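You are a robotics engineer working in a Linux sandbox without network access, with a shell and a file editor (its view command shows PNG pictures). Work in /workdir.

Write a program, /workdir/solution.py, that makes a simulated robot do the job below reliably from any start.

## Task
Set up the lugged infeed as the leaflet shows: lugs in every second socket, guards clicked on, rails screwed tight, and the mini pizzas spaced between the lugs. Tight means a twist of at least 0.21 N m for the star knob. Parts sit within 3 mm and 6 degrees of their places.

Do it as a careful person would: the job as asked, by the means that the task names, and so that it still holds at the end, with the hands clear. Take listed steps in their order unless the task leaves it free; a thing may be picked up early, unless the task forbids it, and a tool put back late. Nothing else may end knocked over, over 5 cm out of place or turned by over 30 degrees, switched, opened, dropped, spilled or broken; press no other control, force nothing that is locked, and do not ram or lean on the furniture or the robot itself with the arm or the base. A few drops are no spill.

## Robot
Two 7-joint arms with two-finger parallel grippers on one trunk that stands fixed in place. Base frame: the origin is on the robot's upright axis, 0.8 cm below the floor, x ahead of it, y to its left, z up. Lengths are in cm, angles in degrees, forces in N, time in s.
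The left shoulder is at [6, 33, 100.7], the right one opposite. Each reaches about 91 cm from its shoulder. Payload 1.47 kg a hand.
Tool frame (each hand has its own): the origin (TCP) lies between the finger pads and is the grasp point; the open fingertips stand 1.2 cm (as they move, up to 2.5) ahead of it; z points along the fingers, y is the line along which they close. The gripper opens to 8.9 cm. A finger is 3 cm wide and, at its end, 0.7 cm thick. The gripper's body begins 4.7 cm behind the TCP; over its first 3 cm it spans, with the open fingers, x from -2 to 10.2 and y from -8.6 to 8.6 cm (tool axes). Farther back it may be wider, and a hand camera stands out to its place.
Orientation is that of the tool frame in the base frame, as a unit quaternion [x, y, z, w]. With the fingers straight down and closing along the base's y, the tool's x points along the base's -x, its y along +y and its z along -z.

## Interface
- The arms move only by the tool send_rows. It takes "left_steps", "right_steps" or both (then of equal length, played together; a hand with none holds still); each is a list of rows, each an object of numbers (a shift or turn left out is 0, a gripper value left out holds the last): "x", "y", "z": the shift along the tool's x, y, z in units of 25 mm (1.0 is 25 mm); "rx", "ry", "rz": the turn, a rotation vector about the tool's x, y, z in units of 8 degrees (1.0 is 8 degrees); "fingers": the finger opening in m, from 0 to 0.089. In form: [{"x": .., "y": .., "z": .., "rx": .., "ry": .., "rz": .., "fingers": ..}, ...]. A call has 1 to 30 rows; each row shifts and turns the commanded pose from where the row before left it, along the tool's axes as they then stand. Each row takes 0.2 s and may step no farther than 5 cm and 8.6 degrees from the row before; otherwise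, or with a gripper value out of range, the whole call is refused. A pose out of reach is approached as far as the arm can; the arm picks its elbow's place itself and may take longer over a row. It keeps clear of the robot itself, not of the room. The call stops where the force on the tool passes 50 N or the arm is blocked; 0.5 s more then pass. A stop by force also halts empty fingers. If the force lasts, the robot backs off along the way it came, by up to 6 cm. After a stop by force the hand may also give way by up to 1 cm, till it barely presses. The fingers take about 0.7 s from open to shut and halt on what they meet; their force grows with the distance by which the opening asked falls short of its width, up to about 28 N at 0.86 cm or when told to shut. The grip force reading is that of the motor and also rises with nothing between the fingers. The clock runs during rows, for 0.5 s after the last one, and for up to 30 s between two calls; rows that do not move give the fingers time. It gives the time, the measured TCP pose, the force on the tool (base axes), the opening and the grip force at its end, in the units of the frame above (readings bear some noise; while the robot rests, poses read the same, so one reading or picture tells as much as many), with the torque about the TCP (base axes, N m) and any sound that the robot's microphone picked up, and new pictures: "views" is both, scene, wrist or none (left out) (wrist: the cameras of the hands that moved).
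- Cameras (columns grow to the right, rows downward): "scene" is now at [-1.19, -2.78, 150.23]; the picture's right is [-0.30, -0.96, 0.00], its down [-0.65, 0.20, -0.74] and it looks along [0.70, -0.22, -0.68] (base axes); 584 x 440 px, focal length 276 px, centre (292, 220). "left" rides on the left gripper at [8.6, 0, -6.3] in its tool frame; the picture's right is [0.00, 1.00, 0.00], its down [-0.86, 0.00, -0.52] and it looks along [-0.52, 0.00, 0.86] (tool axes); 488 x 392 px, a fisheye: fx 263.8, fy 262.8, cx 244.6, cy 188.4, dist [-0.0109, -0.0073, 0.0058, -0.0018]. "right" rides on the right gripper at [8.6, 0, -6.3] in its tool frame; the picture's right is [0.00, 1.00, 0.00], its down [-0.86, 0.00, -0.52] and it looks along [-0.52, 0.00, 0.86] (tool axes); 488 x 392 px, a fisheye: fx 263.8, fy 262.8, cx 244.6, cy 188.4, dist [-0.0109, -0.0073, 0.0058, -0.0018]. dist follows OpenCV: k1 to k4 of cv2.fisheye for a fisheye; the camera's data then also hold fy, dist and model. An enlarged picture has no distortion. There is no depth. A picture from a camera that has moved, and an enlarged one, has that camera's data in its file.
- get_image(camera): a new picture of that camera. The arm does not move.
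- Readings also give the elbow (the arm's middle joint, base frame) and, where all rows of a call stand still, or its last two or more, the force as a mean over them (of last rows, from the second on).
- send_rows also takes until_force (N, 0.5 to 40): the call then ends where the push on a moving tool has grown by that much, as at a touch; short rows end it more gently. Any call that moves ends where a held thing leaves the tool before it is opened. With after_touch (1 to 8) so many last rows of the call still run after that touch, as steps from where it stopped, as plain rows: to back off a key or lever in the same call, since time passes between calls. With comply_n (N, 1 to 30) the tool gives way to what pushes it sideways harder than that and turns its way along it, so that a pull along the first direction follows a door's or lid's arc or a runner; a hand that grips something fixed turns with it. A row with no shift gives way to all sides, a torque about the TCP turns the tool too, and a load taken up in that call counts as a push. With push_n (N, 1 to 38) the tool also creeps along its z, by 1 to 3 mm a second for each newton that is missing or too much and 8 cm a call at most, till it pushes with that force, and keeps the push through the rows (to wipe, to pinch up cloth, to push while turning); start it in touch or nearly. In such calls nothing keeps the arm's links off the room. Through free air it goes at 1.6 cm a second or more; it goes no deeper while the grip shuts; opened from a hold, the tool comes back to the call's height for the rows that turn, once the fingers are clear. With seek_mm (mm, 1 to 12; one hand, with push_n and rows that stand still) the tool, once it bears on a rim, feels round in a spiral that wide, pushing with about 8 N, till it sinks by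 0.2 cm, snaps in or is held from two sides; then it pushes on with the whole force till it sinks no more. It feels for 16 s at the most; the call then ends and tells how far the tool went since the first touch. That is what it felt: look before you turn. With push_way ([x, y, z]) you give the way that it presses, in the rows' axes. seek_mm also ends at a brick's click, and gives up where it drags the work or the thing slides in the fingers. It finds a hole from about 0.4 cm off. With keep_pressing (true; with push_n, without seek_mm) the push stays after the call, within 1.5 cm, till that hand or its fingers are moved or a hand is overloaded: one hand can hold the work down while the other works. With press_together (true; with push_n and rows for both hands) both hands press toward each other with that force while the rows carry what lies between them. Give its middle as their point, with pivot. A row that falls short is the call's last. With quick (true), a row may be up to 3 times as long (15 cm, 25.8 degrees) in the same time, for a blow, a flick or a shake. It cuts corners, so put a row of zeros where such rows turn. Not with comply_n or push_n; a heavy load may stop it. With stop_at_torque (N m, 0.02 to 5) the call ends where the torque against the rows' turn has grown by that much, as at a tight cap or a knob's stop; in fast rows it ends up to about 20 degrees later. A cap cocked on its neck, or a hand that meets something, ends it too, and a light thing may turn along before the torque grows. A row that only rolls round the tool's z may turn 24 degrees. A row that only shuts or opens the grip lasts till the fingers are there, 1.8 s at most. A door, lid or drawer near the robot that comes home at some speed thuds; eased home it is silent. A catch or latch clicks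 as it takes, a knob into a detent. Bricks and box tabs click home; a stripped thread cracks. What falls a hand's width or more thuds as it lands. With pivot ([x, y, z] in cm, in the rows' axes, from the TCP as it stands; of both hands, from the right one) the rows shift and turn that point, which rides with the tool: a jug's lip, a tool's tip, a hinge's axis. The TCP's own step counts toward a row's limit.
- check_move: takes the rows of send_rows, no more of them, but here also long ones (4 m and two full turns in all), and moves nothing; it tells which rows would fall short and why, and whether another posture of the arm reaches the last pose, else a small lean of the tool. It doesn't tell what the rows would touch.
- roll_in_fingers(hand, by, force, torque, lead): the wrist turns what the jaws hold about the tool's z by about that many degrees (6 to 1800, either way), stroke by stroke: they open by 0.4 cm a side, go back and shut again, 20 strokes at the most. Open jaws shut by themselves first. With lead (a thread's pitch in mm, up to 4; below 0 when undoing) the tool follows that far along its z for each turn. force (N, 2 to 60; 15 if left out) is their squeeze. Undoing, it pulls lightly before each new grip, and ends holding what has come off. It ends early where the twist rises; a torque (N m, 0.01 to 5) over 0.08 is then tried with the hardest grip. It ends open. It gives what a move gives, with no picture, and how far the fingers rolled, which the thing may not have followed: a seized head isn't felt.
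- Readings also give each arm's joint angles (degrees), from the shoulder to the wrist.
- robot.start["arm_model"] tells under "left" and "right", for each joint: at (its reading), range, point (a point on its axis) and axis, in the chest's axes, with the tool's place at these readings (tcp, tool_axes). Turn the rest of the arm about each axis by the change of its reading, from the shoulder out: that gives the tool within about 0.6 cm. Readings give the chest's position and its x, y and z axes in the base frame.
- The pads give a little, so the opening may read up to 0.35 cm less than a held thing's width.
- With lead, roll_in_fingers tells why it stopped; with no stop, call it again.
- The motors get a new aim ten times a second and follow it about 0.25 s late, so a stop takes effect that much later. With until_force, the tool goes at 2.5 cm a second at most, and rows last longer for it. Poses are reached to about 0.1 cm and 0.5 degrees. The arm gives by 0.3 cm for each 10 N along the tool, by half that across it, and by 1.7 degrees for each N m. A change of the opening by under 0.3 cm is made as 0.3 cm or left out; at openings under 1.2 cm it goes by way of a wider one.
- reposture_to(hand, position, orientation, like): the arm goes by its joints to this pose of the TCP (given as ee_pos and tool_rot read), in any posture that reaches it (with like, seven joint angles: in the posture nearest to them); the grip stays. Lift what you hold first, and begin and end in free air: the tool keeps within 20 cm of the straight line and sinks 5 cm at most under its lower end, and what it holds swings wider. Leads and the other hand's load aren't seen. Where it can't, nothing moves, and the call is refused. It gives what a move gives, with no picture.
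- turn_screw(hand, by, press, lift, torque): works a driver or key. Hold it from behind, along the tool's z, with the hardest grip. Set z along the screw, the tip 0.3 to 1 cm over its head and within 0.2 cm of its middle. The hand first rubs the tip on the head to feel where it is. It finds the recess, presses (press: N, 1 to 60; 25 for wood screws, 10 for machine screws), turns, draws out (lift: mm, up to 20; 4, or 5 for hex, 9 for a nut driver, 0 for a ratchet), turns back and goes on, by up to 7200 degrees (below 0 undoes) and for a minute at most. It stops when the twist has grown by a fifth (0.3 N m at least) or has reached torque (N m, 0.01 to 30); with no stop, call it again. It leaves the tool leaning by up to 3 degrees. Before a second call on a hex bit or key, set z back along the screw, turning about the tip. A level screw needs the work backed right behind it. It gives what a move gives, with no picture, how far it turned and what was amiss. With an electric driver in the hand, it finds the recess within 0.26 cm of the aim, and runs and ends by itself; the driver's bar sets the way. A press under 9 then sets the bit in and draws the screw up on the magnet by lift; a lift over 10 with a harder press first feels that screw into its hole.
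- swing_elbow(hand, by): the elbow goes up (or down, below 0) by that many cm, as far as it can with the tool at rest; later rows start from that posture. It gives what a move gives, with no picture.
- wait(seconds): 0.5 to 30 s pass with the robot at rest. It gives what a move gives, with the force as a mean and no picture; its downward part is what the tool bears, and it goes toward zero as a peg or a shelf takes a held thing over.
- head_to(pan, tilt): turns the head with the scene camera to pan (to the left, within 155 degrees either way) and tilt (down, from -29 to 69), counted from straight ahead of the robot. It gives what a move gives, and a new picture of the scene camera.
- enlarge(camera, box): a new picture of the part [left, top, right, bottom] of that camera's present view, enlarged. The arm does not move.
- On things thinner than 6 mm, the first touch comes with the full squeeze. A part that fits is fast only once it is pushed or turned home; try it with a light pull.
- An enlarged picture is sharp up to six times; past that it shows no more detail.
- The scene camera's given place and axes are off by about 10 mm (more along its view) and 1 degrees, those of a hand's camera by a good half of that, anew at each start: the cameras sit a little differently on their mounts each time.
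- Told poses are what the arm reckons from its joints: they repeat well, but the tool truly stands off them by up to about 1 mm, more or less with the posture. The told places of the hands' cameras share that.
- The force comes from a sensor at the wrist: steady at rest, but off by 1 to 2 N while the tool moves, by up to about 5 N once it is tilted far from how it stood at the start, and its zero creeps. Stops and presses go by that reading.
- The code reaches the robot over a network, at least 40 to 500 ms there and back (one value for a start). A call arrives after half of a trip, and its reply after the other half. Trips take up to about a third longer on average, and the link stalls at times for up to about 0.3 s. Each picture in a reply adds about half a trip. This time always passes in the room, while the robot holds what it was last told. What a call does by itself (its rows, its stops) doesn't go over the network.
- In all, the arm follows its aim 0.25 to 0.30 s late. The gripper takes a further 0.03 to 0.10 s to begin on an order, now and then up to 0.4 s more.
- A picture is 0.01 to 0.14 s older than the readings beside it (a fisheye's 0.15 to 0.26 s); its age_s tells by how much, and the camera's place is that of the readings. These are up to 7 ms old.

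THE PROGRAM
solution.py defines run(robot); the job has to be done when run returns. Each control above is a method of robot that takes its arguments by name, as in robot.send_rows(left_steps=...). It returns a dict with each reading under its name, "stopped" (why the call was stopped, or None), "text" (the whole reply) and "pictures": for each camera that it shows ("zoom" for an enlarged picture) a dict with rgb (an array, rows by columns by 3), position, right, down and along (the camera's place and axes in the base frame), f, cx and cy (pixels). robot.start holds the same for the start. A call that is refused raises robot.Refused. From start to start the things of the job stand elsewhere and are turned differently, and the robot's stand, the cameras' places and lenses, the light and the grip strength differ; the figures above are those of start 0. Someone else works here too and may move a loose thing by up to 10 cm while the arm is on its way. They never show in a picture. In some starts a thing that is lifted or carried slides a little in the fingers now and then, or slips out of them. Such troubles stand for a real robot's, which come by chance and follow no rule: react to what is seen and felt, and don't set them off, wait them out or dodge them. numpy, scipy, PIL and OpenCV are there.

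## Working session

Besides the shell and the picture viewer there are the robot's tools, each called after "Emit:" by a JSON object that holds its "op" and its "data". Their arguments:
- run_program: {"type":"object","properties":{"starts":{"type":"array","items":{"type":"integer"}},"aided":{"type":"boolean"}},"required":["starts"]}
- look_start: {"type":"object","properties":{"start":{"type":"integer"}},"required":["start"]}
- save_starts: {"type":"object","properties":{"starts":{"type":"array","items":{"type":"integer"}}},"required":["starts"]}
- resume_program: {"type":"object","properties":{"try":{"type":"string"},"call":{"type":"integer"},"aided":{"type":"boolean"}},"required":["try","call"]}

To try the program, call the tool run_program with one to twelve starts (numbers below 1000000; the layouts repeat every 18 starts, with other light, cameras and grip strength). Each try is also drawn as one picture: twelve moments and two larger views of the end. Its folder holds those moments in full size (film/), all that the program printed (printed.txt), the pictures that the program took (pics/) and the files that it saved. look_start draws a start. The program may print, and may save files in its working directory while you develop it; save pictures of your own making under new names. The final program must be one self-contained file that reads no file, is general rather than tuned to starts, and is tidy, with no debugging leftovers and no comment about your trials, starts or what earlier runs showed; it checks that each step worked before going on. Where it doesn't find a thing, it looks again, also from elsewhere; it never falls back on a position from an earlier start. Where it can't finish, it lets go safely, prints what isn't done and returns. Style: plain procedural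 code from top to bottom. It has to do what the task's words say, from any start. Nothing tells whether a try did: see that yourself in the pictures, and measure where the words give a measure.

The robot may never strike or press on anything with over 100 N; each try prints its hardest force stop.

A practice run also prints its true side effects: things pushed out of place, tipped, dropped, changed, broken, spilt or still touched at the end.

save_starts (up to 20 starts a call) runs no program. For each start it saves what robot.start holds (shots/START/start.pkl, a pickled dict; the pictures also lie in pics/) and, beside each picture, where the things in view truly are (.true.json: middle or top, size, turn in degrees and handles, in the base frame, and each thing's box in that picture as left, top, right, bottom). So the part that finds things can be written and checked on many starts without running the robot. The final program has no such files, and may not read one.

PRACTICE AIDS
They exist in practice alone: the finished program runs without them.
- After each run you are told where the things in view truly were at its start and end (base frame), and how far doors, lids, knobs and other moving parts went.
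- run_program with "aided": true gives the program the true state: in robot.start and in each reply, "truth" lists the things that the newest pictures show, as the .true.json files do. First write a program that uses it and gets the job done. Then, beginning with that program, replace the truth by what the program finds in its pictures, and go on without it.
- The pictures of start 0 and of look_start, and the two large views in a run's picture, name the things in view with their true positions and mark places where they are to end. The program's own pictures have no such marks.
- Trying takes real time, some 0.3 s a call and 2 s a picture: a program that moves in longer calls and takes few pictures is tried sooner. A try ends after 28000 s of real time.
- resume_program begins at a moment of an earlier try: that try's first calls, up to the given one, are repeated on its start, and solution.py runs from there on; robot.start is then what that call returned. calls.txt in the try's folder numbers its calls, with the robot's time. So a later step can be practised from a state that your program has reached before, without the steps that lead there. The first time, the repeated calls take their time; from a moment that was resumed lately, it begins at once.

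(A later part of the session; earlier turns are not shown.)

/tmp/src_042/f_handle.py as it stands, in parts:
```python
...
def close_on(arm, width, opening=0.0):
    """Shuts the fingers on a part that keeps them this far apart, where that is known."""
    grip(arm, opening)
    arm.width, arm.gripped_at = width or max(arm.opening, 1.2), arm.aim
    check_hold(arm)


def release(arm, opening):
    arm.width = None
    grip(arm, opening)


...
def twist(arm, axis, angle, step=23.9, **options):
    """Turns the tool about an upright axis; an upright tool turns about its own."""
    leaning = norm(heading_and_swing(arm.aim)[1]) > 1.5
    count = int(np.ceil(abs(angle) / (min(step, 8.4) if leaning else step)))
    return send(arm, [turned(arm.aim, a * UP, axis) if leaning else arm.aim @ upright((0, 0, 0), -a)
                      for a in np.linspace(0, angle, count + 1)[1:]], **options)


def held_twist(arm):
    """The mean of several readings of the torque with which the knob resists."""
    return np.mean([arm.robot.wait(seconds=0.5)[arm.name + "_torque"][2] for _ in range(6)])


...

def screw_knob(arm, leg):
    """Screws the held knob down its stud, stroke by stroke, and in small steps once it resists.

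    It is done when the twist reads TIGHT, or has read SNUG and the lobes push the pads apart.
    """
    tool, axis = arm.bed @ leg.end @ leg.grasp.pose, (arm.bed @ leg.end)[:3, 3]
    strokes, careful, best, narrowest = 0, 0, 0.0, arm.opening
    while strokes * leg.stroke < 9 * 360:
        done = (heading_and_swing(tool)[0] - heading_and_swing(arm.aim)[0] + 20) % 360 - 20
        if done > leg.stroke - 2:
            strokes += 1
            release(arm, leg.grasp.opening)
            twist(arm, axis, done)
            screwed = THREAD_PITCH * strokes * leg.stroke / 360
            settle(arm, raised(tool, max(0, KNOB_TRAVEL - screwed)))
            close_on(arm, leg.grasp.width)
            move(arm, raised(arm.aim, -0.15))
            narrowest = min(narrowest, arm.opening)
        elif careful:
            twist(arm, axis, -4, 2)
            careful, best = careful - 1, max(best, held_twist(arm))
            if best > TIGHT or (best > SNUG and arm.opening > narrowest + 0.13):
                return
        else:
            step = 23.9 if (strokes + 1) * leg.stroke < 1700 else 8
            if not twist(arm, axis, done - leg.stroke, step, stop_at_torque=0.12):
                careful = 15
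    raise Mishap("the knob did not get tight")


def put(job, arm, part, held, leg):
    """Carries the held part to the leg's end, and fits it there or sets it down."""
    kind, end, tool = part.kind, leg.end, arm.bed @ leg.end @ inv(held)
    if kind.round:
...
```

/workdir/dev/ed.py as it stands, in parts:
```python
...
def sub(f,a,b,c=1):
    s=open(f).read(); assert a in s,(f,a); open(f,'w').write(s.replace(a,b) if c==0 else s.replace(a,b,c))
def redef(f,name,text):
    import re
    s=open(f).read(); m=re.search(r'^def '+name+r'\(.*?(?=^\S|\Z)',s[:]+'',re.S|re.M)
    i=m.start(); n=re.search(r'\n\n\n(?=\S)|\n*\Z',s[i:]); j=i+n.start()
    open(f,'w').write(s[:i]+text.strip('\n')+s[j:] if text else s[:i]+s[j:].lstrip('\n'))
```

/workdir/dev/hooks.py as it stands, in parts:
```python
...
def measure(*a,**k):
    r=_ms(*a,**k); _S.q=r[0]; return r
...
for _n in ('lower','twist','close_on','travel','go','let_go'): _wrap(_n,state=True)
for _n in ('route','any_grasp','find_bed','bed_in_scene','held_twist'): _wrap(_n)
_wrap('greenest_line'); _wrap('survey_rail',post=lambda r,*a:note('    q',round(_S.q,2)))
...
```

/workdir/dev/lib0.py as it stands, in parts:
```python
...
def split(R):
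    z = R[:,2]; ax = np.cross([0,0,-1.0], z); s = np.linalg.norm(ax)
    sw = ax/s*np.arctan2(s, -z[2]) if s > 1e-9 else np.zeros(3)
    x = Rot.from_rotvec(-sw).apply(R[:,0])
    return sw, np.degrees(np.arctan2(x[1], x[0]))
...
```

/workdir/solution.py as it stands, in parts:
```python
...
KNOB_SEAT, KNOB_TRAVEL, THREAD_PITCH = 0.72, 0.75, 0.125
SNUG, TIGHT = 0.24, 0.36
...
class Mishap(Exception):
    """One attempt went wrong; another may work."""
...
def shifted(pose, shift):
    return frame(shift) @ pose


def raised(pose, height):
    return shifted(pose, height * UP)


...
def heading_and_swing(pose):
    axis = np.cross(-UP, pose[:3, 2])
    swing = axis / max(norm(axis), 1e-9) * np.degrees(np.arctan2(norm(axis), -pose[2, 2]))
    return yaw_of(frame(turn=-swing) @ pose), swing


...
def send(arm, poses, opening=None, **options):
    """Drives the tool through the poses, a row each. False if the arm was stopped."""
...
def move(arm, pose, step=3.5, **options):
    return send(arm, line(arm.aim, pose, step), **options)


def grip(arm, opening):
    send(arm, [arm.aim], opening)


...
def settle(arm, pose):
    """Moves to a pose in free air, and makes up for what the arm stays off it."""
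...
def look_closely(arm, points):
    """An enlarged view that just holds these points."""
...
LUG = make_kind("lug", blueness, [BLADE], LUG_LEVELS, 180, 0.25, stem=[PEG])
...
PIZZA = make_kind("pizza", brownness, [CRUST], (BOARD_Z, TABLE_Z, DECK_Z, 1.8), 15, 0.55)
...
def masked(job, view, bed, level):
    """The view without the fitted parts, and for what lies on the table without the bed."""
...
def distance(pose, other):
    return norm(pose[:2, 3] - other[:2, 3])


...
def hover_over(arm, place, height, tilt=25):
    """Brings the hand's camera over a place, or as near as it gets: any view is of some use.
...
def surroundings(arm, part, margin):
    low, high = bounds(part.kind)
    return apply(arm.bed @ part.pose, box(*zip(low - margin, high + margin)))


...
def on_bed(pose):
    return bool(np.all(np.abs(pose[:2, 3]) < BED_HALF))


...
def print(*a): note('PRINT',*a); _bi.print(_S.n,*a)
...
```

```bash
cd /workdir && grep -l crack runs/*/log.txt; grep -h HEARD runs/*/log.txt | sed 's/.*HEARD//' | sort | uniq -c | sort -rn | head -5; dev/L 042_start201 560 700 200 | grep -E "twist|close_on|STOP" | sed 's/twist right \[[^]]*\]//; s/ J\[.*//' | head -42;  grep -h "held_twist" runs/*/log.txt | awk '{print $NF}' | sort -n | tail -8 | tr '\n' ' '
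```

```text
    172  ['heard: snap']
      9  ['heard: thud']
      5  ['heard: thud, thud']
      2  ['heard: thud, thud, thud, thud']
      1  ['heard: pop']
 560 892  -4 2 -> True at(15.02,6.47,4.56 y115.6 t179.7) F[ 0.21 -0.08 0.1 ] T[ 0.04 -0.23 0.75] w3.12 g28.2
 566 899 held_twist right -> 0.29 
 567 900  -4 2 -> True at(15.01,6.49,4.55 y111.6 t179.7) F[-0.03 0.3 0.2 ] T[0.03 0.01 0.92] w3.12 g28.4
 573 906 held_twist right -> 0.28 
 574 908  -4 2 -> True at(15.01,6.45,4.54 y106.9 t179.5) F[-0.97 -0.31 -0.3 ] T[-0. -0.4 0.53] w3.19 g27.7
 580 914 held_twist right -> 0.16 
 581 916  -4 2 -> True at(15.00,6.51,4.56 y103.4 t179.7) F[-0.04 -1.41 -0.8 ] T[-0.05 0.1 0.58] w3.25 g28.5
 587 922 held_twist right -> 0.14 
 588 923  -4 2 -> True at(15.01,6.46,4.57 y99.5 t179.6) F[-1.36 -1.36 -0.5 ] T[-0.02 0.07 0.61] w3.25 g27.6
 594 929 held_twist right -> 0.24 
 595 930  -4 2 -> True at(15.00,6.51,4.60 y95.2 t179.6) F[-1.54 0.23 -1.1 ] T[0.03 0.08 0.52] w3.29 g28.3
 601 937 held_twist right -> 0.13 
 602 938  -4 2 -> True at(14.99,6.44,4.60 y91.3 t179.5) F[-3.38 -0.38 -0.7 ] T[-0.01 0.1 0.48] w3.29 g27.9
 608 944 held_twist right -> 0.12 
 609 945  -4 2 -> True at(15.00,6.44,4.60 y87.4 t179.4) F[-3.61 -1.92 0. ] T[-0.04 -0.06 0.49] w3.29 g28.0
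 615 952 held_twist right -> -0.04 
 616 953  -4 2 -> True at(14.99,6.47,4.61 y83.1 t179.5) F[-3.18 -1.26 -0.5 ] T[-0.05 0.05 0.41] w3.29 g28.3
 622 959 held_twist right -> 0.13 
 623 960  -4 2 -> True at(14.97,6.41,4.63 y79.2 t179.7) F[-3.62 -1.82 -0.2 ] T[-0.11 -0.11 0.54] w3.29 g27.7
 629 967 held_twist right -> 0.23 
 630 968  -4 2 -> True at(14.99,6.49,4.64 y75.6 t179.4) F[-2.72 -1.72 0. ] T[0.05 0.28 0.56] w3.29 g27.7
 636 974 held_twist right -> 0.18 
 637 975  -4 2 -> True at(14.96,6.45,4.65 y71.0 t179.7) F[-3.29 -2.99 -0.1 ] T[0.03 0.12 0.49] w3.29 g27.9
 643 982 held_twist right -> 0.08 
 644 983  -4 2 -> True at(14.96,6.46,4.65 y67.0 t179.8) F[-3.07 -0.45 -0.1 ] T[-0.02 0.08 0.47] w3.29 g27.9
 650 989 held_twist right -> -0.09 
 651 990 STOP stopped in row 2 (right hand): the torque grew by the amount asked; the commanded pose is now the measured one
 651 990  -125.77 8 stop_at_torque=0.12 -> False at(14.97,6.53,4.68 y64.5 t179.6) F[-2.87 0.48 -0.2 ] T[ 0.04 0.1 -0.54] w3.29 g27.5
 652 991  -4 2 -> True at(14.95,6.48,4.68 y62.6 t179.7) F[-2.3 1.65 0. ] T[ 0.02 -0.11 0.27] w3.25 g27.9
 658 998 held_twist right -> 0.03 
 659 1000  -4 2 -> True at(14.93,6.47,4.66 y58.2 t179.7) F[-0.29 -0.13 1.1 ] T[0.03 0.09 0.28] w3.19 g27.8
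 665 1006 held_twist right -> -0.28 
 666 1007  -4 2 -> True at(14.92,6.47,4.64 y54.0 t179.8) F[0.49 0.16 2.7 ] T[ 0. -0.09 0.17] w3.15 g28.5
 672 1014 held_twist right -> -0.18 
 673 1014  -4 2 -> True at(14.92,6.49,4.63 y50.9 t179.8) F[-0.13 0.29 2.5 ] T[-0.09 -0.17 0.49] w3.08 g28.1
 679 1021 held_twist right -> 0.30 
 680 1022  -4 2 -> True at(14.88,6.47,4.58 y47.4 t179.7) F[-0.13 1.19 0. ] T[0.13 0.02 0.86] w3.12 g28.4
 686 1028 held_twist right -> 0.34 
 687 1030  -4 2 -> True at(14.89,6.47,4.56 y43.1 t179.7) F[-0.01 1. 0.1 ] T[ 0.04 -0.03 0.75] w3.19 g28.2
 693 1036 held_twist right -> 0.27 
 694 1037  -4 2 -> True at(14.83,6.45,4.52 y39.2 t179.7) F[-1.86 1.3 -0.1 ] T[0.2 0.08 0.66] w3.25 g27.8
 700 1043 held_twist right -> 0.25 
0.50 0.52 0.52 0.53 0.54 0.58 0.59 0.62 
```

```bash
cd /workdir && dev/L 042_start201 472 560 200 | grep -E "twist|close_on|STOP|now|route" | sed 's/twist right \[[^]]*\]//; s/ J\[.*//' | awk 'NR<12 || NR>58'
```

```text
 472 753 now rail(0.04,3.71,0.30 y179.7 t0.0)
 472 753 route . knob(2.32,-11.16,-4.70 y104.3 t0.0) (15.00,6.55,0.72 y0.0 t0.0) 0 -> leg[right c27 grasp(0.00,0.00,3.81 y-15.0 t180.0) end(15.00,6.55,0.72 y-165.0 t0.0) True 240] 
 477 758 now knob(2.45,-11.48,-4.70 y104.6 t0.0)
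 480 764 close_on right 3.08 0 -> None at(2.40,-11.46,-0.84 y89.8 t179.8) F[-0.4 -0.04 0.3 ] T[ 0. -0.04 -0.01] w3.29 g27.8
 488 778  -60 8 -> True at(14.96,6.59,5.55 y120.1 t179.7) F[-0.58 0.64 2.9 ] T[ 0.07 -0.07 0. ] w3.29 g27.8
 491 782  -180.10 23.90 stop_at_torque=0.12 -> True at(14.97,6.56,5.51 y-59.9 t179.8) F[-0.31 -1.75 3.2 ] T[-0.03 -0.06 0.02] w3.25 g28.4
 493 786  240.00 -> True at(14.95,6.55,5.34 y-179.7 t179.8) F[-0.29 -0.13 0. ] T[ 0.03 -0.06 0. ] w4.41 g0.1
 495 789 close_on right 3.08 -> None at(14.98,6.56,5.27 y180.0 t180.0) F[-0.13 -0.62 2.8 ] T[ 0.04 -0.07 -0.01] w3.25 g27.8
 497 793  -240.00 23.90 stop_at_torque=0.12 -> True at(14.99,6.57,5.19 y-60.0 t180.0) F[-0.81 -1.7 4.1 ] T[-0.02 -0.02 0.03] w3.25 g28.3
 499 797  240.00 -> True at(14.95,6.52,5.03 y180.0 t179.6) F[-0.38 -0.24 0.2 ] T[ 0.05 -0.06 -0.01] w4.41 g0.2
 501 799 close_on right 3.08 -> None at(14.96,6.55,5.16 y179.8 t179.6) F[-0.51 0.95 0.1 ] T[ 0.02 -0.07 -0.01] w3.25 g27.5
```

```bash
cd /workdir && cat > dev/t_pz.py <<'E'
import re,glob,sys,numpy as np
R=[]
for d in sorted(sum([glob.glob('/workdir/runs/'+p) for p in sys.argv[1:]],[])):
    try: L=open(d+'/log.txt').read().splitlines()
    except: continue
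    cur=None; out=[]
    for l in L:
        b=l[12:].strip()
        if b.startswith('close_on') and re.search(r'close_on \w+ (4\.\d+) \1',b):
            w,g=re.search(r' w([\d.]+) g([\d.]+)',b).groups(); t=float(re.search(r' t([\d.]+)',b)[1]); cur=dict(n=l[:4].strip(),w=float(w),g=float(g),t=180-t,h=b.split()[1][0],res='',w2=None)
        elif cur:
            if 'FORCED' in b: cur=None
            elif b.startswith('STOP') and 'left the tool' in b: cur['res']+='s'+re.search(r'row (\d+)',b)[1]+'@'+str(int(l[:4])-int(cur['n']))
            elif b.startswith('lower'): cur['w2'],cur['g2']=map(float,re.search(r' w([\d.]+) g([\d.]+)',b).groups()); out.append(cur); cur=None
            elif 'PRINT' in b: cur['res']+='LOST@'+str(int(l[:4])-int(cur['n'])); out.append(cur); cur=None
        elif 'not in the fingers' in b and 'pizza' in last: out.append(dict(n=l[:4].strip(),w=0,g=0,t=0,h='?',res='NOGRIP',w2=None))
        if b.startswith('> pick'): last=b
    R+=out
    if any('LOST' in c['res'] or 'NOG' in c['res'] for c in out): print(d[-12:],' '.join(f"[{c['h']}{c['t']:.0f} {c['w']}/{c['g']}"+(f">{c['w2']}/{c['g2']}" if c['w2'] else '')+f" {c['res']}]" for c in out))
print(len(R),sum('LOST' in c['res'] for c in R),sum('NOG' in c['res'] for c in R))
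print(np.percentile([c['g2'] for c in R if c['w2']],(0,5,25,50,75,95,100)),np.percentile([c['w2'] for c in R if c['w2']],(0,5,25,50,75,95,100)))
print(np.percentile([c['g'] for c in R if c['w']],(0,5,25,50,75,95,100)),np.percentile([c['w'] for c in R if c['w']],(0,5,25,50,75,95,100)))
E
python3 dev/t_pz.py '042_*' '041_*' '040_*' '034_*' '033_*' '032_*'; grep -h "PIZZA_GRIP =" runs/*/solution.py | uniq -c
```

```text
      4 PIZZA_GRIP = 4.75
    120 PIZZA_GRIP = 4.65Traceback (most recent call last):
  File "/workdir/dev/t_pz.py", line 16, in <module>
    elif 'not in the fingers' in b and 'pizza' in last: out.append(dict(n=l[:4].strip(),w=0,g=0,t=0,h='?',res='NOGRIP',w2=None))
                                                  ^^^^
NameError: name 'last' is not defined. Did you mean: 'list'?
```

```bash
cd /workdir && sed -i "s/cur=None; out=\[\]/cur=None; out=[]; last=''/" dev/t_pz.py && python3 dev/t_pz.py '042_*' '041_*' '040_*' '034_*' '033_*' '032_*'; dev/L 042_start206 1047 1060 200; sed -n 1050,1060p runs/042_start206/calls.txt | cut -c1-250
```

```text
/034_start70 [?0 0/0 NOGRIP] [r0 4.72/3.2>4.68/2.9 ] [l0 4.76/3.1>4.72/3.5 ] [r12 4.68/3.2>4.68/2.9 ] [r0 4.76/1.8>4.76/2.5 ] [r0 4.72/2.7>4.68/2.2 ] [r0 4.72/2.5>4.72/2.7 ]
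/041_start88 [r0 4.75/2.9>4.73/3.0 ] [l0 4.75/3.4>4.75/2.5 ] [r12 4.75/3.5>4.75/2.7 ] [r0 4.73/2.9>4.73/2.9 ] [r0 4.73/3.3>4.69/1.7 ] [r0 4.73/2.2 LOST@2] [r0 4.73/3.0>4.73/2.2 ]
/041_start91 [r0 4.75/3.0>4.72/2.3 ] [l0 4.72/3.6 LOST@1] [l0 4.72/2.9>4.72/2.5 ] [r4 4.72/3.4>4.72/3.0 ] [r0 4.72/3.0>4.72/3.0 ] [r0 4.75/3.6>4.72/2.5 ] [r0 4.75/3.7>4.72/2.7 ]
042_start200 [r0 4.65/3.9>4.58/2.6 ] [l0 4.76/3.6>4.72/3.0 ] [r12 4.72/2.9>4.72/2.2 ] [r4 4.72/3.9>4.69/2.0 ] [r8 4.72/3.2>4.69/1.9 ] [?0 0/0 NOGRIP] [r0 4.72/2.4>4.72/2.4 ]
042_start201 [r16 4.71/2.3>4.71/2.3 ] [?0 0/0 NOGRIP] [r0 4.71/3.0>4.67/2.4 ] [r0 4.77/2.5>4.71/2.3 ] [r0 4.71/3.3>4.71/2.4 ] [r0 4.81/3.2>4.71/1.8 ] [l1 4.77/1.7>4.71/2.1 ] [l0 4.77/8.1>4.71/1.9 ] [l0 4.77/1.7>4.71/2.7 ] [l0 4.67/2.1>4.67/3.0 ]
042_start204 [r16 4.73/4.5>4.68/3.3 ] [r4 4.37/18.5>4.65/1.8 s2@1] [r0 4.76/2.7 s4@1LOST@2] [r0 4.73/2.7>4.73/3.0 ] [r12 4.76/3.5 s6@1LOST@2] [?0 0/0 NOGRIP] [r12 4.4/19.7>4.68/2.9 s2@1] [r0 4.76/3.8>4.76/3.4 ]
042_start205 [r12 4.76/4.0>4.72/2.2 ] [r0 4.72/3.2>4.72/2.0 ] [r0 4.8/3.7 s3@1LOST@2] [r0 4.68/2.3>4.68/2.3 ] [r0 4.76/2.4>4.76/2.2 ] [r0 4.76/3.9>4.72/2.7 ]
042_start206 [r0 4.8/3.0 s6@1LOST@2] [r0 4.72/2.8>4.72/2.2 ] [l0 4.8/2.3 s6@1LOST@2] [l0 4.76/3.2>4.76/2.8 ] [r8 4.8/2.5 s4@1LOST@2] [r8 4.72/3.0>4.72/2.5 ] [r0 4.76/3.2 s12@2LOST@3] [r0 4.72/3.6>4.72/2.7 ] [r0 4.76/4.0>4.76/3.9 ] [r0 4.76/3.5>4.76/3.3 ]
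148 9 4
[1.2 1.8 2.3 2.7 3.  3.4 4.2] [4.57 4.67 4.71 4.72 4.74 4.76 4.8 ]
[ 1.7  2.3  2.9  3.2  3.7  4.5 19.7] [4.28  4.67  4.72  4.745 4.76  4.8   4.81 ]
1047 1723 inspect . left knob(-15.00,-6.55,0.72 y-168.8 t0.0) -> None 
1047 1723 q 0.97
1047 1723 now knob(-14.96,-6.55,0.72 y-167.8 t0.0)
1047 1723 fit -> knob(-15.00,-6.55,0.72 y0.0 t0.0) 
1047 1723 > fit . pizza (-20.00,0.00,0.30 y0.0 t0.0) pepperoni 
1047 1723 route . pizza(40.86,3.00,-3.90 y-0.0 t0.0) (-20.00,0.00,0.30 y0.0 t0.0) 0 -> leg[right c48 grasp(0.00,0.00,2.50 y75.0 t180.0) end(0.00,-14.00,-4.70 y45.0 t0.0) False ] 
1047 1723 > pick . right pizza(40.86,3.00,-3.90 y-0.0 t0.0) grasp(0.00,0.00,2.50 y75.0 t180.0) 
1054 1736 inspect . right pizza(40.86,3.00,-3.90 y-0.0 t0.0) -> None 
1054 1736 q 1.0
1054 1736 now pizza(40.88,3.00,-3.90 y-0.0 t0.0)
1056 1740 close_on right 4.65 4.65 -> None at(40.91,3.01,-1.18 y74.9 t180.0) F[-0.1 0.4 2.2] T[-0.01 -0.03 0. ] w4.8 g3.0 J[-10 47 0 82 0 52 6]
1056 1740 pick -> (-0.02,0.00,2.72 y74.9 t180.0) 
1056 1740 > put . right pizza(40.88,3.00,-3.90 y-0.0 t0.0) (-0.02,0.00,2.72 y74.9 t180.0) leg[right c48 grasp(0.00,0.00,2.50 y75.0 t180.0) end(0.00,-14.00,-4.70 y45.0 t0.0) False ] 
1057 1742 STOP stopped in row 6 (right hand): the held thing left the tool; the commanded pose is now the measured one
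1058 1743 PRINT Trying again, since the part is not in the fingers.
1060 1746 let_go right 5.92 -> None at(40.88,2.97,5.65 y74.9 t180.0) F[-0.1 0.4 0.4] T[-0.05 -0.03 0.01] w5.92 g0.0 J[-10 41 0 80 0 60 6]
1050 1731.0 s send_rows
1051 1732.7 s reposture_to
1052 1733.8 s send_rows
1053 1735.9 s send_rows
1054 1736.0 s enlarge
1055 1739.0 s send_rows
1056 1740.3 s send_rows
1057 1742.0 s send_rows
1058 1743.2 s wait
1059 1745.1 s send_rows
1060 1746.4 s send_rows
```

```bash
cd /workdir && dev/L 042_start200 1252 1275 200 | cut -c1-170; dev/L 042_start201 2479 2500 200 | grep -E "now|let_go|PRINT" | cut -c1-170;  dev/L 042_start204 1265 1290 200 | grep -E "now|let_go|PRINT"| cut -c1-170; sed -n 1254,1258p runs/042_start200/calls.txt; sed -n 1174,1178p runs/042_start204/calls.txt
```

```text
1253 2054 inspect . right pizza(49.95,-9.77,-3.90 y-0.0 t0.0) -> None 
1253 2054 q 1.0
1253 2054 now pizza(49.98,-9.78,-3.90 y-0.0 t0.0)
1255 2058 PRINT Trying again, since the part is not in the fingers.
1257 2061 let_go right 6.80 -> None at(49.92,-9.83,2.61 y74.9 t179.9) F[-0.28 0.42 0.1 ] T[-0.06 -0.03 0.03] w6.75 g0.0 J[-17 33 0 100 0 48 -6]
1261 2065 look_down . 49.93 -9.81 -> (.,(68.52,-0.39,77.91 y-86.7 t0.0)) 
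1261 2065 note_parts . . (68.52,-0.39,77.91 y-86.7 t0.0) -> None 
1271 2075 best_posture list3 (68.52,-0.39,77.91 y-86.7 t0.0) pizza(49.92,-9.76,-3.90 y-0.0 t0.0)?1.00 -> (1.00,(49.97,-9.80,-3.90 y-0.0 t0.0),pizza) 
1271 2075 examine . pizza(49.92,-9.76,-3.90 y-0.0 t0.0)?1.00 0.66 -> None 
1271 2075 now pizza(49.97,-9.80,-3.90 y-0.0 t0.0)
1271 2075 route . pizza(49.97,-9.80,-3.90 y-0.0 t0.0) (20.00,0.00,0.30 y0.0 t0.0) 1 -> leg[right c22 grasp(0.00,0.00,2.50 y75.0 t180.0) end(20.00,0.00,0.30 y15.0 t0.0) Tr
1271 2075 > pick . right pizza(49.97,-9.80,-3.90 y-0.0 t0.0) grasp(0.00,0.00,2.50 y75.0 t180.0) 
2479 3148 now pizza(41.42,-3.39,-3.90 y0.0 t0.0)
2482 3153 PRINT Trying again, since the part is not in the fingers.
2484 3156 let_go right 6.67 -> None at(41.39,-3.42,2.62 y75.0 t179.8) F[-0.24 0.38 0.7 ] T[-0.04 -0.04 -0.01] w6.69 g0.1 J[-21 28 1 105 0 47 1]
2498 3168 now pizza(41.50,-3.29,-3.90 y0.0 t0.0)
1267 2007 now pizza(51.19,3.90,-3.90 y-0.0 t0.0)
1270 2012 PRINT Trying again, since the part is not in the fingers.
1272 2014 let_go right 5.68 -> None at(50.85,3.33,2.70 y60.1 t172.0) F[-0.18 0.21 -0.3 ] T[-0.02 -0.06 0.01] w5.68 g0.0 J[-19 62 -1 48 0 62 6]
1285 2028 now pizza(51.26,3.99,-3.90 y-0.0 t0.0)
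1290 2036 now pizza(51.22,3.95,-3.90 y-0.0 t0.0)
1254 2056.7 s send_rows
1255 2058.4 s send_rows
1256 2059.5 s send_rows
1257 2060.8 s send_rows
1258 2062.9 s send_rows
1174 1873.3 s send_rows
1175 1874.4 s send_rows
1176 1875.2 s send_rows
1177 1876.3 s wait
1178 1877.9 s send_rows
```

```bash
cd /workdir && cat > /tmp/e.py <<'E'
exec(open('/workdir/dev/ed.py').read())
redef(F,'inspect','''def camera_error(job, view, bed, pose):
    """How far the fitted lugs beside a pose seem to stand off their sockets in a view."""
    lugs = [bed @ part.pose for part in job.parts
            if part.kind is LUG and part.fitted and distance(part.pose, pose) < 6]
    errors = [(seen - lug)[:3, 3] for lug in lugs
              for quality, seen in [measure([view], LUG, lug)] if quality > 0.75]
    return np.mean(errors, axis=0) if len(errors) == 2 else np.zeros(3)


def inspect(job, arm, part):
    """Measures a part again from close by, or from right above where it doesn't show well so.

    A pizza on the bed is measured from above, against the lugs on either side of it.
    """
    between_lugs = part.kind is PIZZA and on_bed(part.pose)
    for moving in (between_lugs, True):
        if moving:
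            hover_over(arm, part.pose[:3, 3] * (1, 1.2, 0), 17)
        view = look_closely(arm, surroundings(arm, part, 3 if between_lugs else 1))
        quality, pose = measure([masked(job, view, arm.bed, part.pose[2, 3])], part.kind,
                                arm.bed @ part.pose)
        if quality > 0.55:
            if between_lugs:
                pose = shifted(pose, -camera_error(job, view, arm.bed, part.pose))
            part.pose = inv(arm.bed) @ pose
            return
    raise Mishap(f"the {part.kind.name} is not where it was")
''')
sub(F,'''    grip(arm, opening)
    arm.width, arm.gripped_at''','''    send(arm, [arm.aim] * (5 if opening else 1), opening)
    arm.width, arm.gripped_at''')
sub(F,'''    """Shuts the fingers on a part that keeps them this far apart, where that is known."""''','''    """Shuts the fingers on a part that keeps them this far apart, where that is known.

    A light grip, which stops at an opening, is given time to settle.
    """''')
redef(F,'screw_knob','''def screw_knob(arm, leg):
    """Screws the held knob down its stud, stroke by stroke, and in small steps once it resists.

    It is done when the twist reads TIGHT, or has read SNUG and the lobes push the pads apart.
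    The twist is counted from what the open hand reads at the two ends of a stroke.
    """
    tool, axis = arm.bed @ leg.end @ leg.grasp.pose, (arm.bed @ leg.end)[:3, 3]
    strokes, careful, best, narrowest, zeros = 0, 0, 0.0, arm.opening, [0.0, 0.0]
    while strokes * leg.stroke < 9 * 360:
        done = (heading_and_swing(tool)[0] - heading_and_swing(arm.aim)[0] + 20) % 360 - 20
        narrowest = min(narrowest, arm.opening)
        if done > leg.stroke - 2:
            strokes += 1
            release(arm, leg.grasp.opening)
            zeros[1] = arm.torque[2]
            twist(arm, axis, done)
            screwed = THREAD_PITCH * strokes * leg.stroke / 360
            settle(arm, raised(tool, max(0, KNOB_TRAVEL - screwed)))
            zeros[0] = arm.torque[2]
            close_on(arm, leg.grasp.width)
            move(arm, raised(arm.aim, -0.15))
        elif careful:
            twist(arm, axis, -4, 2)
            zero = np.interp(done, (0, leg.stroke), zeros)
            careful, best = careful - 1, max(best, held_twist(arm) - zero)
            if best > TIGHT or (best > SNUG and arm.opening > narrowest + 0.13):
                return
        else:
            step = 23.9 if (strokes + 1) * leg.stroke < 1700 else 8
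            if not twist(arm, axis, done - leg.stroke, step, stop_at_torque=0.12):
                careful = 15
    raise Mishap("the knob did not get tight")
''')
E
python3 /tmp/e.py && diff /tmp/src_042/f_handle.py src/f_handle.py | grep -c '^[<>]'; awk 'length>100' src/*.py; sed -i "s/for _n in ('route','any_grasp'/for _n in ('camera_error','route','any_grasp'/" dev/hooks.py; dev/build.sh; python3 -c "import ast;ast.parse(open('solution.py').read())"; cat src/g_rails.py
```

```text
42
2196 solution.py


# ---------------------------------------------------------------- finding and handling the rails

RAIL_HOVER = 2.7
EASY_ROLL, MOST_ROLL = 18, 26
ROLLS = sorted(range(-MOST_ROLL, MOST_ROLL + 1, 2), key=abs)
TURNING_PLACE = np.array([4.45, -2.5, DECK_Z])


def greenest_line(job, view, bed, plane, turns, leeway):
    """The greenest line of a rail's length near a plane's origin: its share of green, and pose."""
    red, green, blue = cv2.split(cv2.GaussianBlur(view.rgb, (0, 0), 0.7))
    shade = cv2.dilate(np.clip(np.minimum(green - red - 4, green - blue + 2) / 8, 0, 1), disc(1))
    for part in job.parts:
        if part.kind is RAIL:
            pieces = [box((x, x + 2), (-0.8, 1.1), (0, 1.9)) for x in range(-23, 23, 2)]
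            shade[silhouette(view, pieces, bed @ part.pose, 2)] = 0
    shades = SimpleNamespace(**{**vars(view), "rgb": shade * ~view.hidden})
    lines = []
    for turn in turns:
        plan = plan_view(shades, bed @ plane @ upright((0, 0, 0), turn), np.add(leeway, (22, 0)), 4)
        means = cv2.GaussianBlur(cv2.blur(plan.rgb, (177, 1))[:, 88:-88], (0, 0), 6, sigmaY=1)
        _, share, _, middle = cv2.minMaxLoc(means)
        pose = upright(point_at(plan, middle[0] + 88, middle[1]), yaw_of(plan.corner))
        lines.append((share, inv(bed) @ pose))
    return max(lines, key=lambda found: found[0])


def find_rail(job, rail):
    """Finds a rail roughly, looking at a slant so that some green shows however it lies."""
    x, y = rail.pose[:2, 3]
    first = (x, max(y - 13, -16))
    spots = sorted([first] + LOOKOUTS, key=lambda spot: norm(np.subtract(spot, first)))
    for spot, leeway in [(spot, 15) for spot in spots[:4]] + [(spot, 45) for spot in spots]:
        arm = nearest_arm(job, (*spot, 0))
        hover_over(arm, (*spot, 0), 19, tilt=45)
        view = look(arm)
        for level in RAIL.levels:
            plane = frame((x, y, level + 0.4))
            share, pose = greenest_line(job, masked(job, view, arm.bed, level), arm.bed,
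                                        plane, range(-90, 90), (leeway, leeway))
            if share > 0.45 and on_bed(pose) == (level == DECK_Z):
                rail.pose = pose @ frame((0, 0.75, -0.4))
                return
    raise Unfinished("a rail was not found")


def hole_contrast(view, rail, height):
    """How clearly the holes in both tabs show, were the tabs at this height."""
    def contrast(x, y):
        circles = [rings((radius, height), middle=(x, y)) for radius in (0.25, 0.85)]
        hole, steel = (np.median(colours_at(view, rail, circle).sum(1)) for circle in circles)
        return np.log((steel + 10) / (hole + 10))

    return max(min(contrast(x - STUD_X, y), contrast(x + STUD_X, y))
               for x, y in product(np.arange(-0.6, 0.65, 0.1), (-3.0, -2.8, -2.6)))


def way_round(view, bed, strip):
    """A rail's pose and how it lies, told by its tabs; flat on the deck, they hardly show."""
    def likelihood(way):
        pose, lie = way
        faint = lie == "upright" and pose[1, 1] * pose[1, 3] < 0
        return hole_contrast(view, bed @ pose, 0.3 if lie == "upright" else 1.4) + 0.3 * faint

    poses = strip, strip @ upright((0, 0.4, 0), 180)
    return max(product(poses, ("upright", "upturned")), key=likelihood)


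def lies_along(rail, y):
    return abs(rail.pose[1, 3] - y) < 2 and abs(wrap(yaw_of(rail.pose), 180)) < 4


def has_room(rail):
    """Whether a rail lies where its tabs can't lean on anything."""
    return not on_bed(rail.pose) or (lies_along(rail, -4) and 2.2 < abs(rail.pose[0, 3]) < 7.8)


def survey_rail(job, rail, again=2):
    """Measures a rail from high over its middle. False if its strip doesn't show from there."""
    arm = nearest_arm(job, rail.pose[:3, 3])
    hover_over(arm, rail.pose[:3, 3], 25)
    view = look(arm)
    share, line_pose = greenest_line(job, view, arm.bed, raised(rail.pose, 1.5),
                                     np.arange(-4, 4.1, 0.5), (12, 3))
    if distance(line_pose, rail.pose) > 8 and share > 0.45 and again:
        rail.pose = shifted(rail.pose, (line_pose - rail.pose)[:3, 3] * (1, 1, 0))
        return survey_rail(job, rail, again - 1)
    quality, pose = measure([view], RAIL, arm.bed @ line_pose @ frame((0, -0.2, -1.5)), (1, 1, 3))
    if quality > RAIL.good:
        rail.pose = inv(arm.bed) @ pose
        if rail.lie is None and has_room(rail):
            rail.pose, rail.lie = way_round(view, arm.bed, rail.pose)
    return quality > RAIL.good


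def locate_rail(job, rail):
    """Sees where a rail is and how it lies: upright, upturned, standing on its strip, or None."""
    if not (rail.placed and survey_rail(job, rail)):
        rail.lie = None
        find_rail(job, rail)
        if not survey_rail(job, rail):
            rail.lie = "standing"


def bar_pinch(x, heading, pitch, roll, opening=2.6):
    """A grip across the bar, with the tool rolled about the bar to reach farther."""
    middle = (x, 0, 0.75 + 0.35 * abs(np.sin(np.radians(roll))))
    pose = frame(middle, (roll, 0, 0)) @ tool_pose((0, 0, 0), heading, lean(pitch, 0))
    lowest = apply(pose, gripper_solids(opening)[:2])[..., 2].min()
    return SimpleNamespace(pose=pose @ frame((0, 0, (0.1 - lowest) / pose[2, 2])),
                           middle=middle, roll=roll, width=1.4, opening=opening,
                           cost=abs(roll) + 0.2 * abs(pitch) + 5 * abs(x))


def tab_pinch(place, heading, pitch, opening=4.2):
    """A grip across a tab, whose sides stay square to the pads however far the tool leans."""
    tip = place + 1.5 * np.sin(np.radians(pitch)) * np.array([0, -1.0 * (heading < 0), 1])
    pose = tool_pose(tip, heading, lean(pitch, heading)) @ frame((0, 0, -tip_ahead(opening)))
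    return SimpleNamespace(pose=pose, middle=tip, roll=0, width=3.0, opening=opening, cost=pitch)


def workable(job, arm, tool, opening):
    points = apply(raised(tool, 0.3), gripper_points(opening))
    return effort(arm, tool, RAIL_HOVER) < np.inf and clearance(obstacles(job), points) > 0.3


def first_holds(job, pose, pinches):
    """The arms and pinches that work on the rail at a pose, the easiest first."""
    options = sorted(product(job.arms, pinches), key=lambda option: option[1].cost + 0.1 * effort(
        option[0], pose @ option[1].pose, RAIL_HOVER))
    return ((arm, pinch) for arm, pinch in options
            if workable(job, arm, pose @ pinch.pose, pinch.opening))


def rail_legs(job, rail, way, pinches, ends_for):
    """The ways to take the rail to an end pose, where the tool is rolled as little as it can be."""
    for arm, pinch in first_holds(job, rail.pose, pinches):
        for roll, end in product([0] if way is drag_rail else ROLLS, ends_for(arm)):
            tool = end @ turned(pinch.pose, (roll - pinch.roll, 0, 0), pinch.middle)
            if workable(job, arm, tool, pinch.width + 1.2):
                yield SimpleNamespace(arm=arm, pinch=pinch, way=way, end=end, tool=arm.bed @ tool)


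def tab_pinches(rail, pitches):
    if rail.lie == "standing":
        styles = product(box(STUD_X, (0,), (3.2,)), [90], pitches, [5.6])
    else:
        styles = product(box(STUD_X, (-2.6,), (0.1,)), (90, -90), pitches)
    return [tab_pinch(*style) for style in styles]


def drag_legs(job, rail):
    """The ways to drag a rail on the table to where it is easier to lift."""
    def strain(pose):
        roll = next((pinch.cost for _, pinch in first_holds(job, pose, lifts)), np.inf)
        return max(roll, EASY_ROLL - 4) + 0.3 * distance(pose, rail.pose)

    lifts = [bar_pinch(0, heading, 0, roll) for heading, roll in product((0, 180), ROLLS)]
    present = strain(rail.pose)
    if present <= EASY_ROLL or rail.pose[1, 3] < 0:
        return
    pinches = tab_pinches(rail, range(0, 56, 4))
    x, yaw = rail.pose[0, 3], 180 * round(yaw_of(rail.pose) / 180)
    nearest = 11.8 if yaw or rail.lie == "standing" else 15.2
    places = [upright((x + np.sign(x) * shift, y, TABLE_Z), yaw)
              for shift, y in product(range(0, 15, 2), np.arange(nearest, 18, 0.9))]
    for cost, place in sorted(zip(map(strain, places), places), key=lambda pair: pair[0]):
        if cost < present - 3:
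            yield from rail_legs(job, rail, drag_rail, pinches, lambda arm: [place])


def tip_legs(job, rail):
    """The ways to tip a rail toward the robot: from upside down onto its strip, or on over."""
    pinches = tab_pinches(rail, range(0, 36, 4))
    if rail.lie == "upturned":
        pinches = [tab_pinch(tab, -90, pitch, 3.9)
                   for tab, pitch in product(box(STUD_X, (-2.6,), (1.2,)), range(0, 16, 4))]
    for arm, pinch in first_holds(job, rail.pose, pinches):
        end = shifted(rail.pose, (0, -0.8, 0))
        yield SimpleNamespace(arm=arm, pinch=pinch, way=tip_rail, end=end)


def carry_legs(job, rail, goal, misses):
    """The ways to carry a rail to the deck: beside its goal, or to the turning place."""
    def berths(arm):
        if rail.lie == "upright":
            return [shifted(goal, (x * arm.side, 0.18 * goal[1, 3], 0)) for x in (10, 7)]
        yaw = 180 if rail.lie == "upturned" else 180 * round(yaw_of(rail.pose) / 180)
        return [upright(TURNING_PLACE * (side, 1, 1), yaw) for side in (arm.side, -arm.side)]

    opening = 2.6 if has_room(rail) else 4.2
    pinches = [bar_pinch(x, heading, 0, roll, opening)
               for x, heading, roll in product(0.6 * np.arange(-14, 15), (0, 180), ROLLS)]
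    for pinch in pinches:
        pinch.cost += job.random.uniform(0, 60 * misses) + 200 * (abs(pinch.middle[0]) > 5)
    return rail_legs(job, rail, carry_rail, pinches, berths)


def rail_routes(job, rail, goal, misses):
    """A rail is dragged within easy reach, carried to the deck, righted and set on its studs."""
    tabs_away, y = rail.pose[1, 1] < 0, goal[1, 3]
    if not on_bed(rail.pose):
        yield from drag_legs(job, rail)
    elif has_room(rail) and (rail.lie == "standing" or (rail.lie == "upturned" and tabs_away)):
        yield from tip_legs(job, rail)
    elif rail.lie == "upright" and lies_along(rail, y) and tabs_away == (y > 0):
        styles = product((0, 2.8, -2.8), (0, 180), PITCHES[:11], ROLLS)
        pinches = [bar_pinch(*style) for style in styles]
        yield from rail_legs(job, rail, seat_rail, pinches, lambda arm: [goal])
    yield from carry_legs(job, rail, goal, misses)


def pinch_rail(arm, rail, pinch):
    """Feels for the surface beside the rail with the fingertips, and shuts them."""
    tool = arm.bed @ rail.pose @ pinch.pose
    go(arm, within_reach(arm, raised(tool, HOVER)), pinch.opening)
    settle(arm, raised(tool, RAIL_HOVER))
    if lower(arm, tool, 3, 0.6) > 0.35:
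        raise Mishap("the fingers met something")
    move(arm, arm.aim @ frame((0, 0, 0.6 * np.tan(np.radians(abs(pinch.roll))) - 0.1)))
    close_on(arm, pinch.width)


def drag_rail(arm, leg):
    if not move(arm, raised(leg.tool, arm.aim[2, 3] + 0.1 - leg.tool[2, 3]), 0.4, until_force=15):
        raise Mishap("the rail is stuck")


def tip_rail(arm, leg):
    edge = apply(arm.bed, leg.end[:3, 3])
    angles = np.linspace(0, min(72, tilt_of(arm.aim) - 95), 16)
    send(arm, [turned(arm.aim, angle * arm.aim[:3, 1], edge) for angle in angles])


def carry_rail(arm, leg):
    """Lifts the rail just over the lugs, turns it round if need be, and lays it on the deck."""
    way, heading = [raised(leg.tool, 2)], heading_and_swing(leg.tool)[0]
    if abs(wrap(heading_and_swing(arm.aim)[0] - heading)) > 90:
        places = apply(arm.bed, box((10 * arm.side,), (2, 0, -2, -4), (7.3,)))
        over = next((place for place in places if reaches(arm, tool_pose(place, 0))), places[-1])
        way[:0] = tool_pose(over, heading + 180), tool_pose(over, heading)
    move(arm, within_reach(arm, raised(arm.aim, 3)), 0.3)
    for pose in way:
        travel(arm, within_reach(arm, pose), CARRY_HEIGHT, 2)
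    lower(arm, leg.tool, 4, 0.8)


def seat_rail(arm, leg):
    move(arm, raised(arm.aim, RAIL_HOVER), 0.5)
    move(arm, raised(leg.tool, RAIL_HOVER), 1)
    feel_in(arm, leg.tool, STUD_TOP - DECK_Z, 0.35, 3, (-2, -1, 0, 1, 2))


def fit_rail(job, rail, goal):
    """Brings a rail to its goal and checks that it lies there."""
    forget(job, rail)
    misses, tabs = 0, box(STUD_X, (0,), (0,))
    for _ in range(30):
        locate_rail(job, rail)
        offsets = np.abs(apply(inv(goal) @ rail.pose, tabs) - tabs)
        if rail.lie == "upright" and np.all(offsets < (0.6, 0.35, 0.6)):
            rail.pose, rail.fitted = goal, True
            job.parts.append(rail)
            return
        if rail.lie == "standing":
            # Seen at a slant, a rail that leans on something is nearer than it seems.
            rail.pose = shifted(rail.pose, (0, -0.8 * (misses % 3), 0))
        leg = next(rail_routes(job, rail, goal, misses), None)
        misses += 1
        if leg is None and misses > 6:
            raise Unfinished("no hand can get at a rail")
        if leg is None:
            rail.placed = False
            continue
        try:
            pinch_rail(leg.arm, rail, leg.pinch)
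            rail.placed, misses = False, 0
            leg.way(leg.arm, leg)
            let_go(leg.arm, leg.pinch.width + 1.2)
            rail.pose, rail.placed = leg.end, rail.lie == "upright"
        except (Mishap, job.robot.Refused) as trouble:
            break_off(leg.arm, rail, trouble)
    raise Unfinished("a rail could not be fitted")
```

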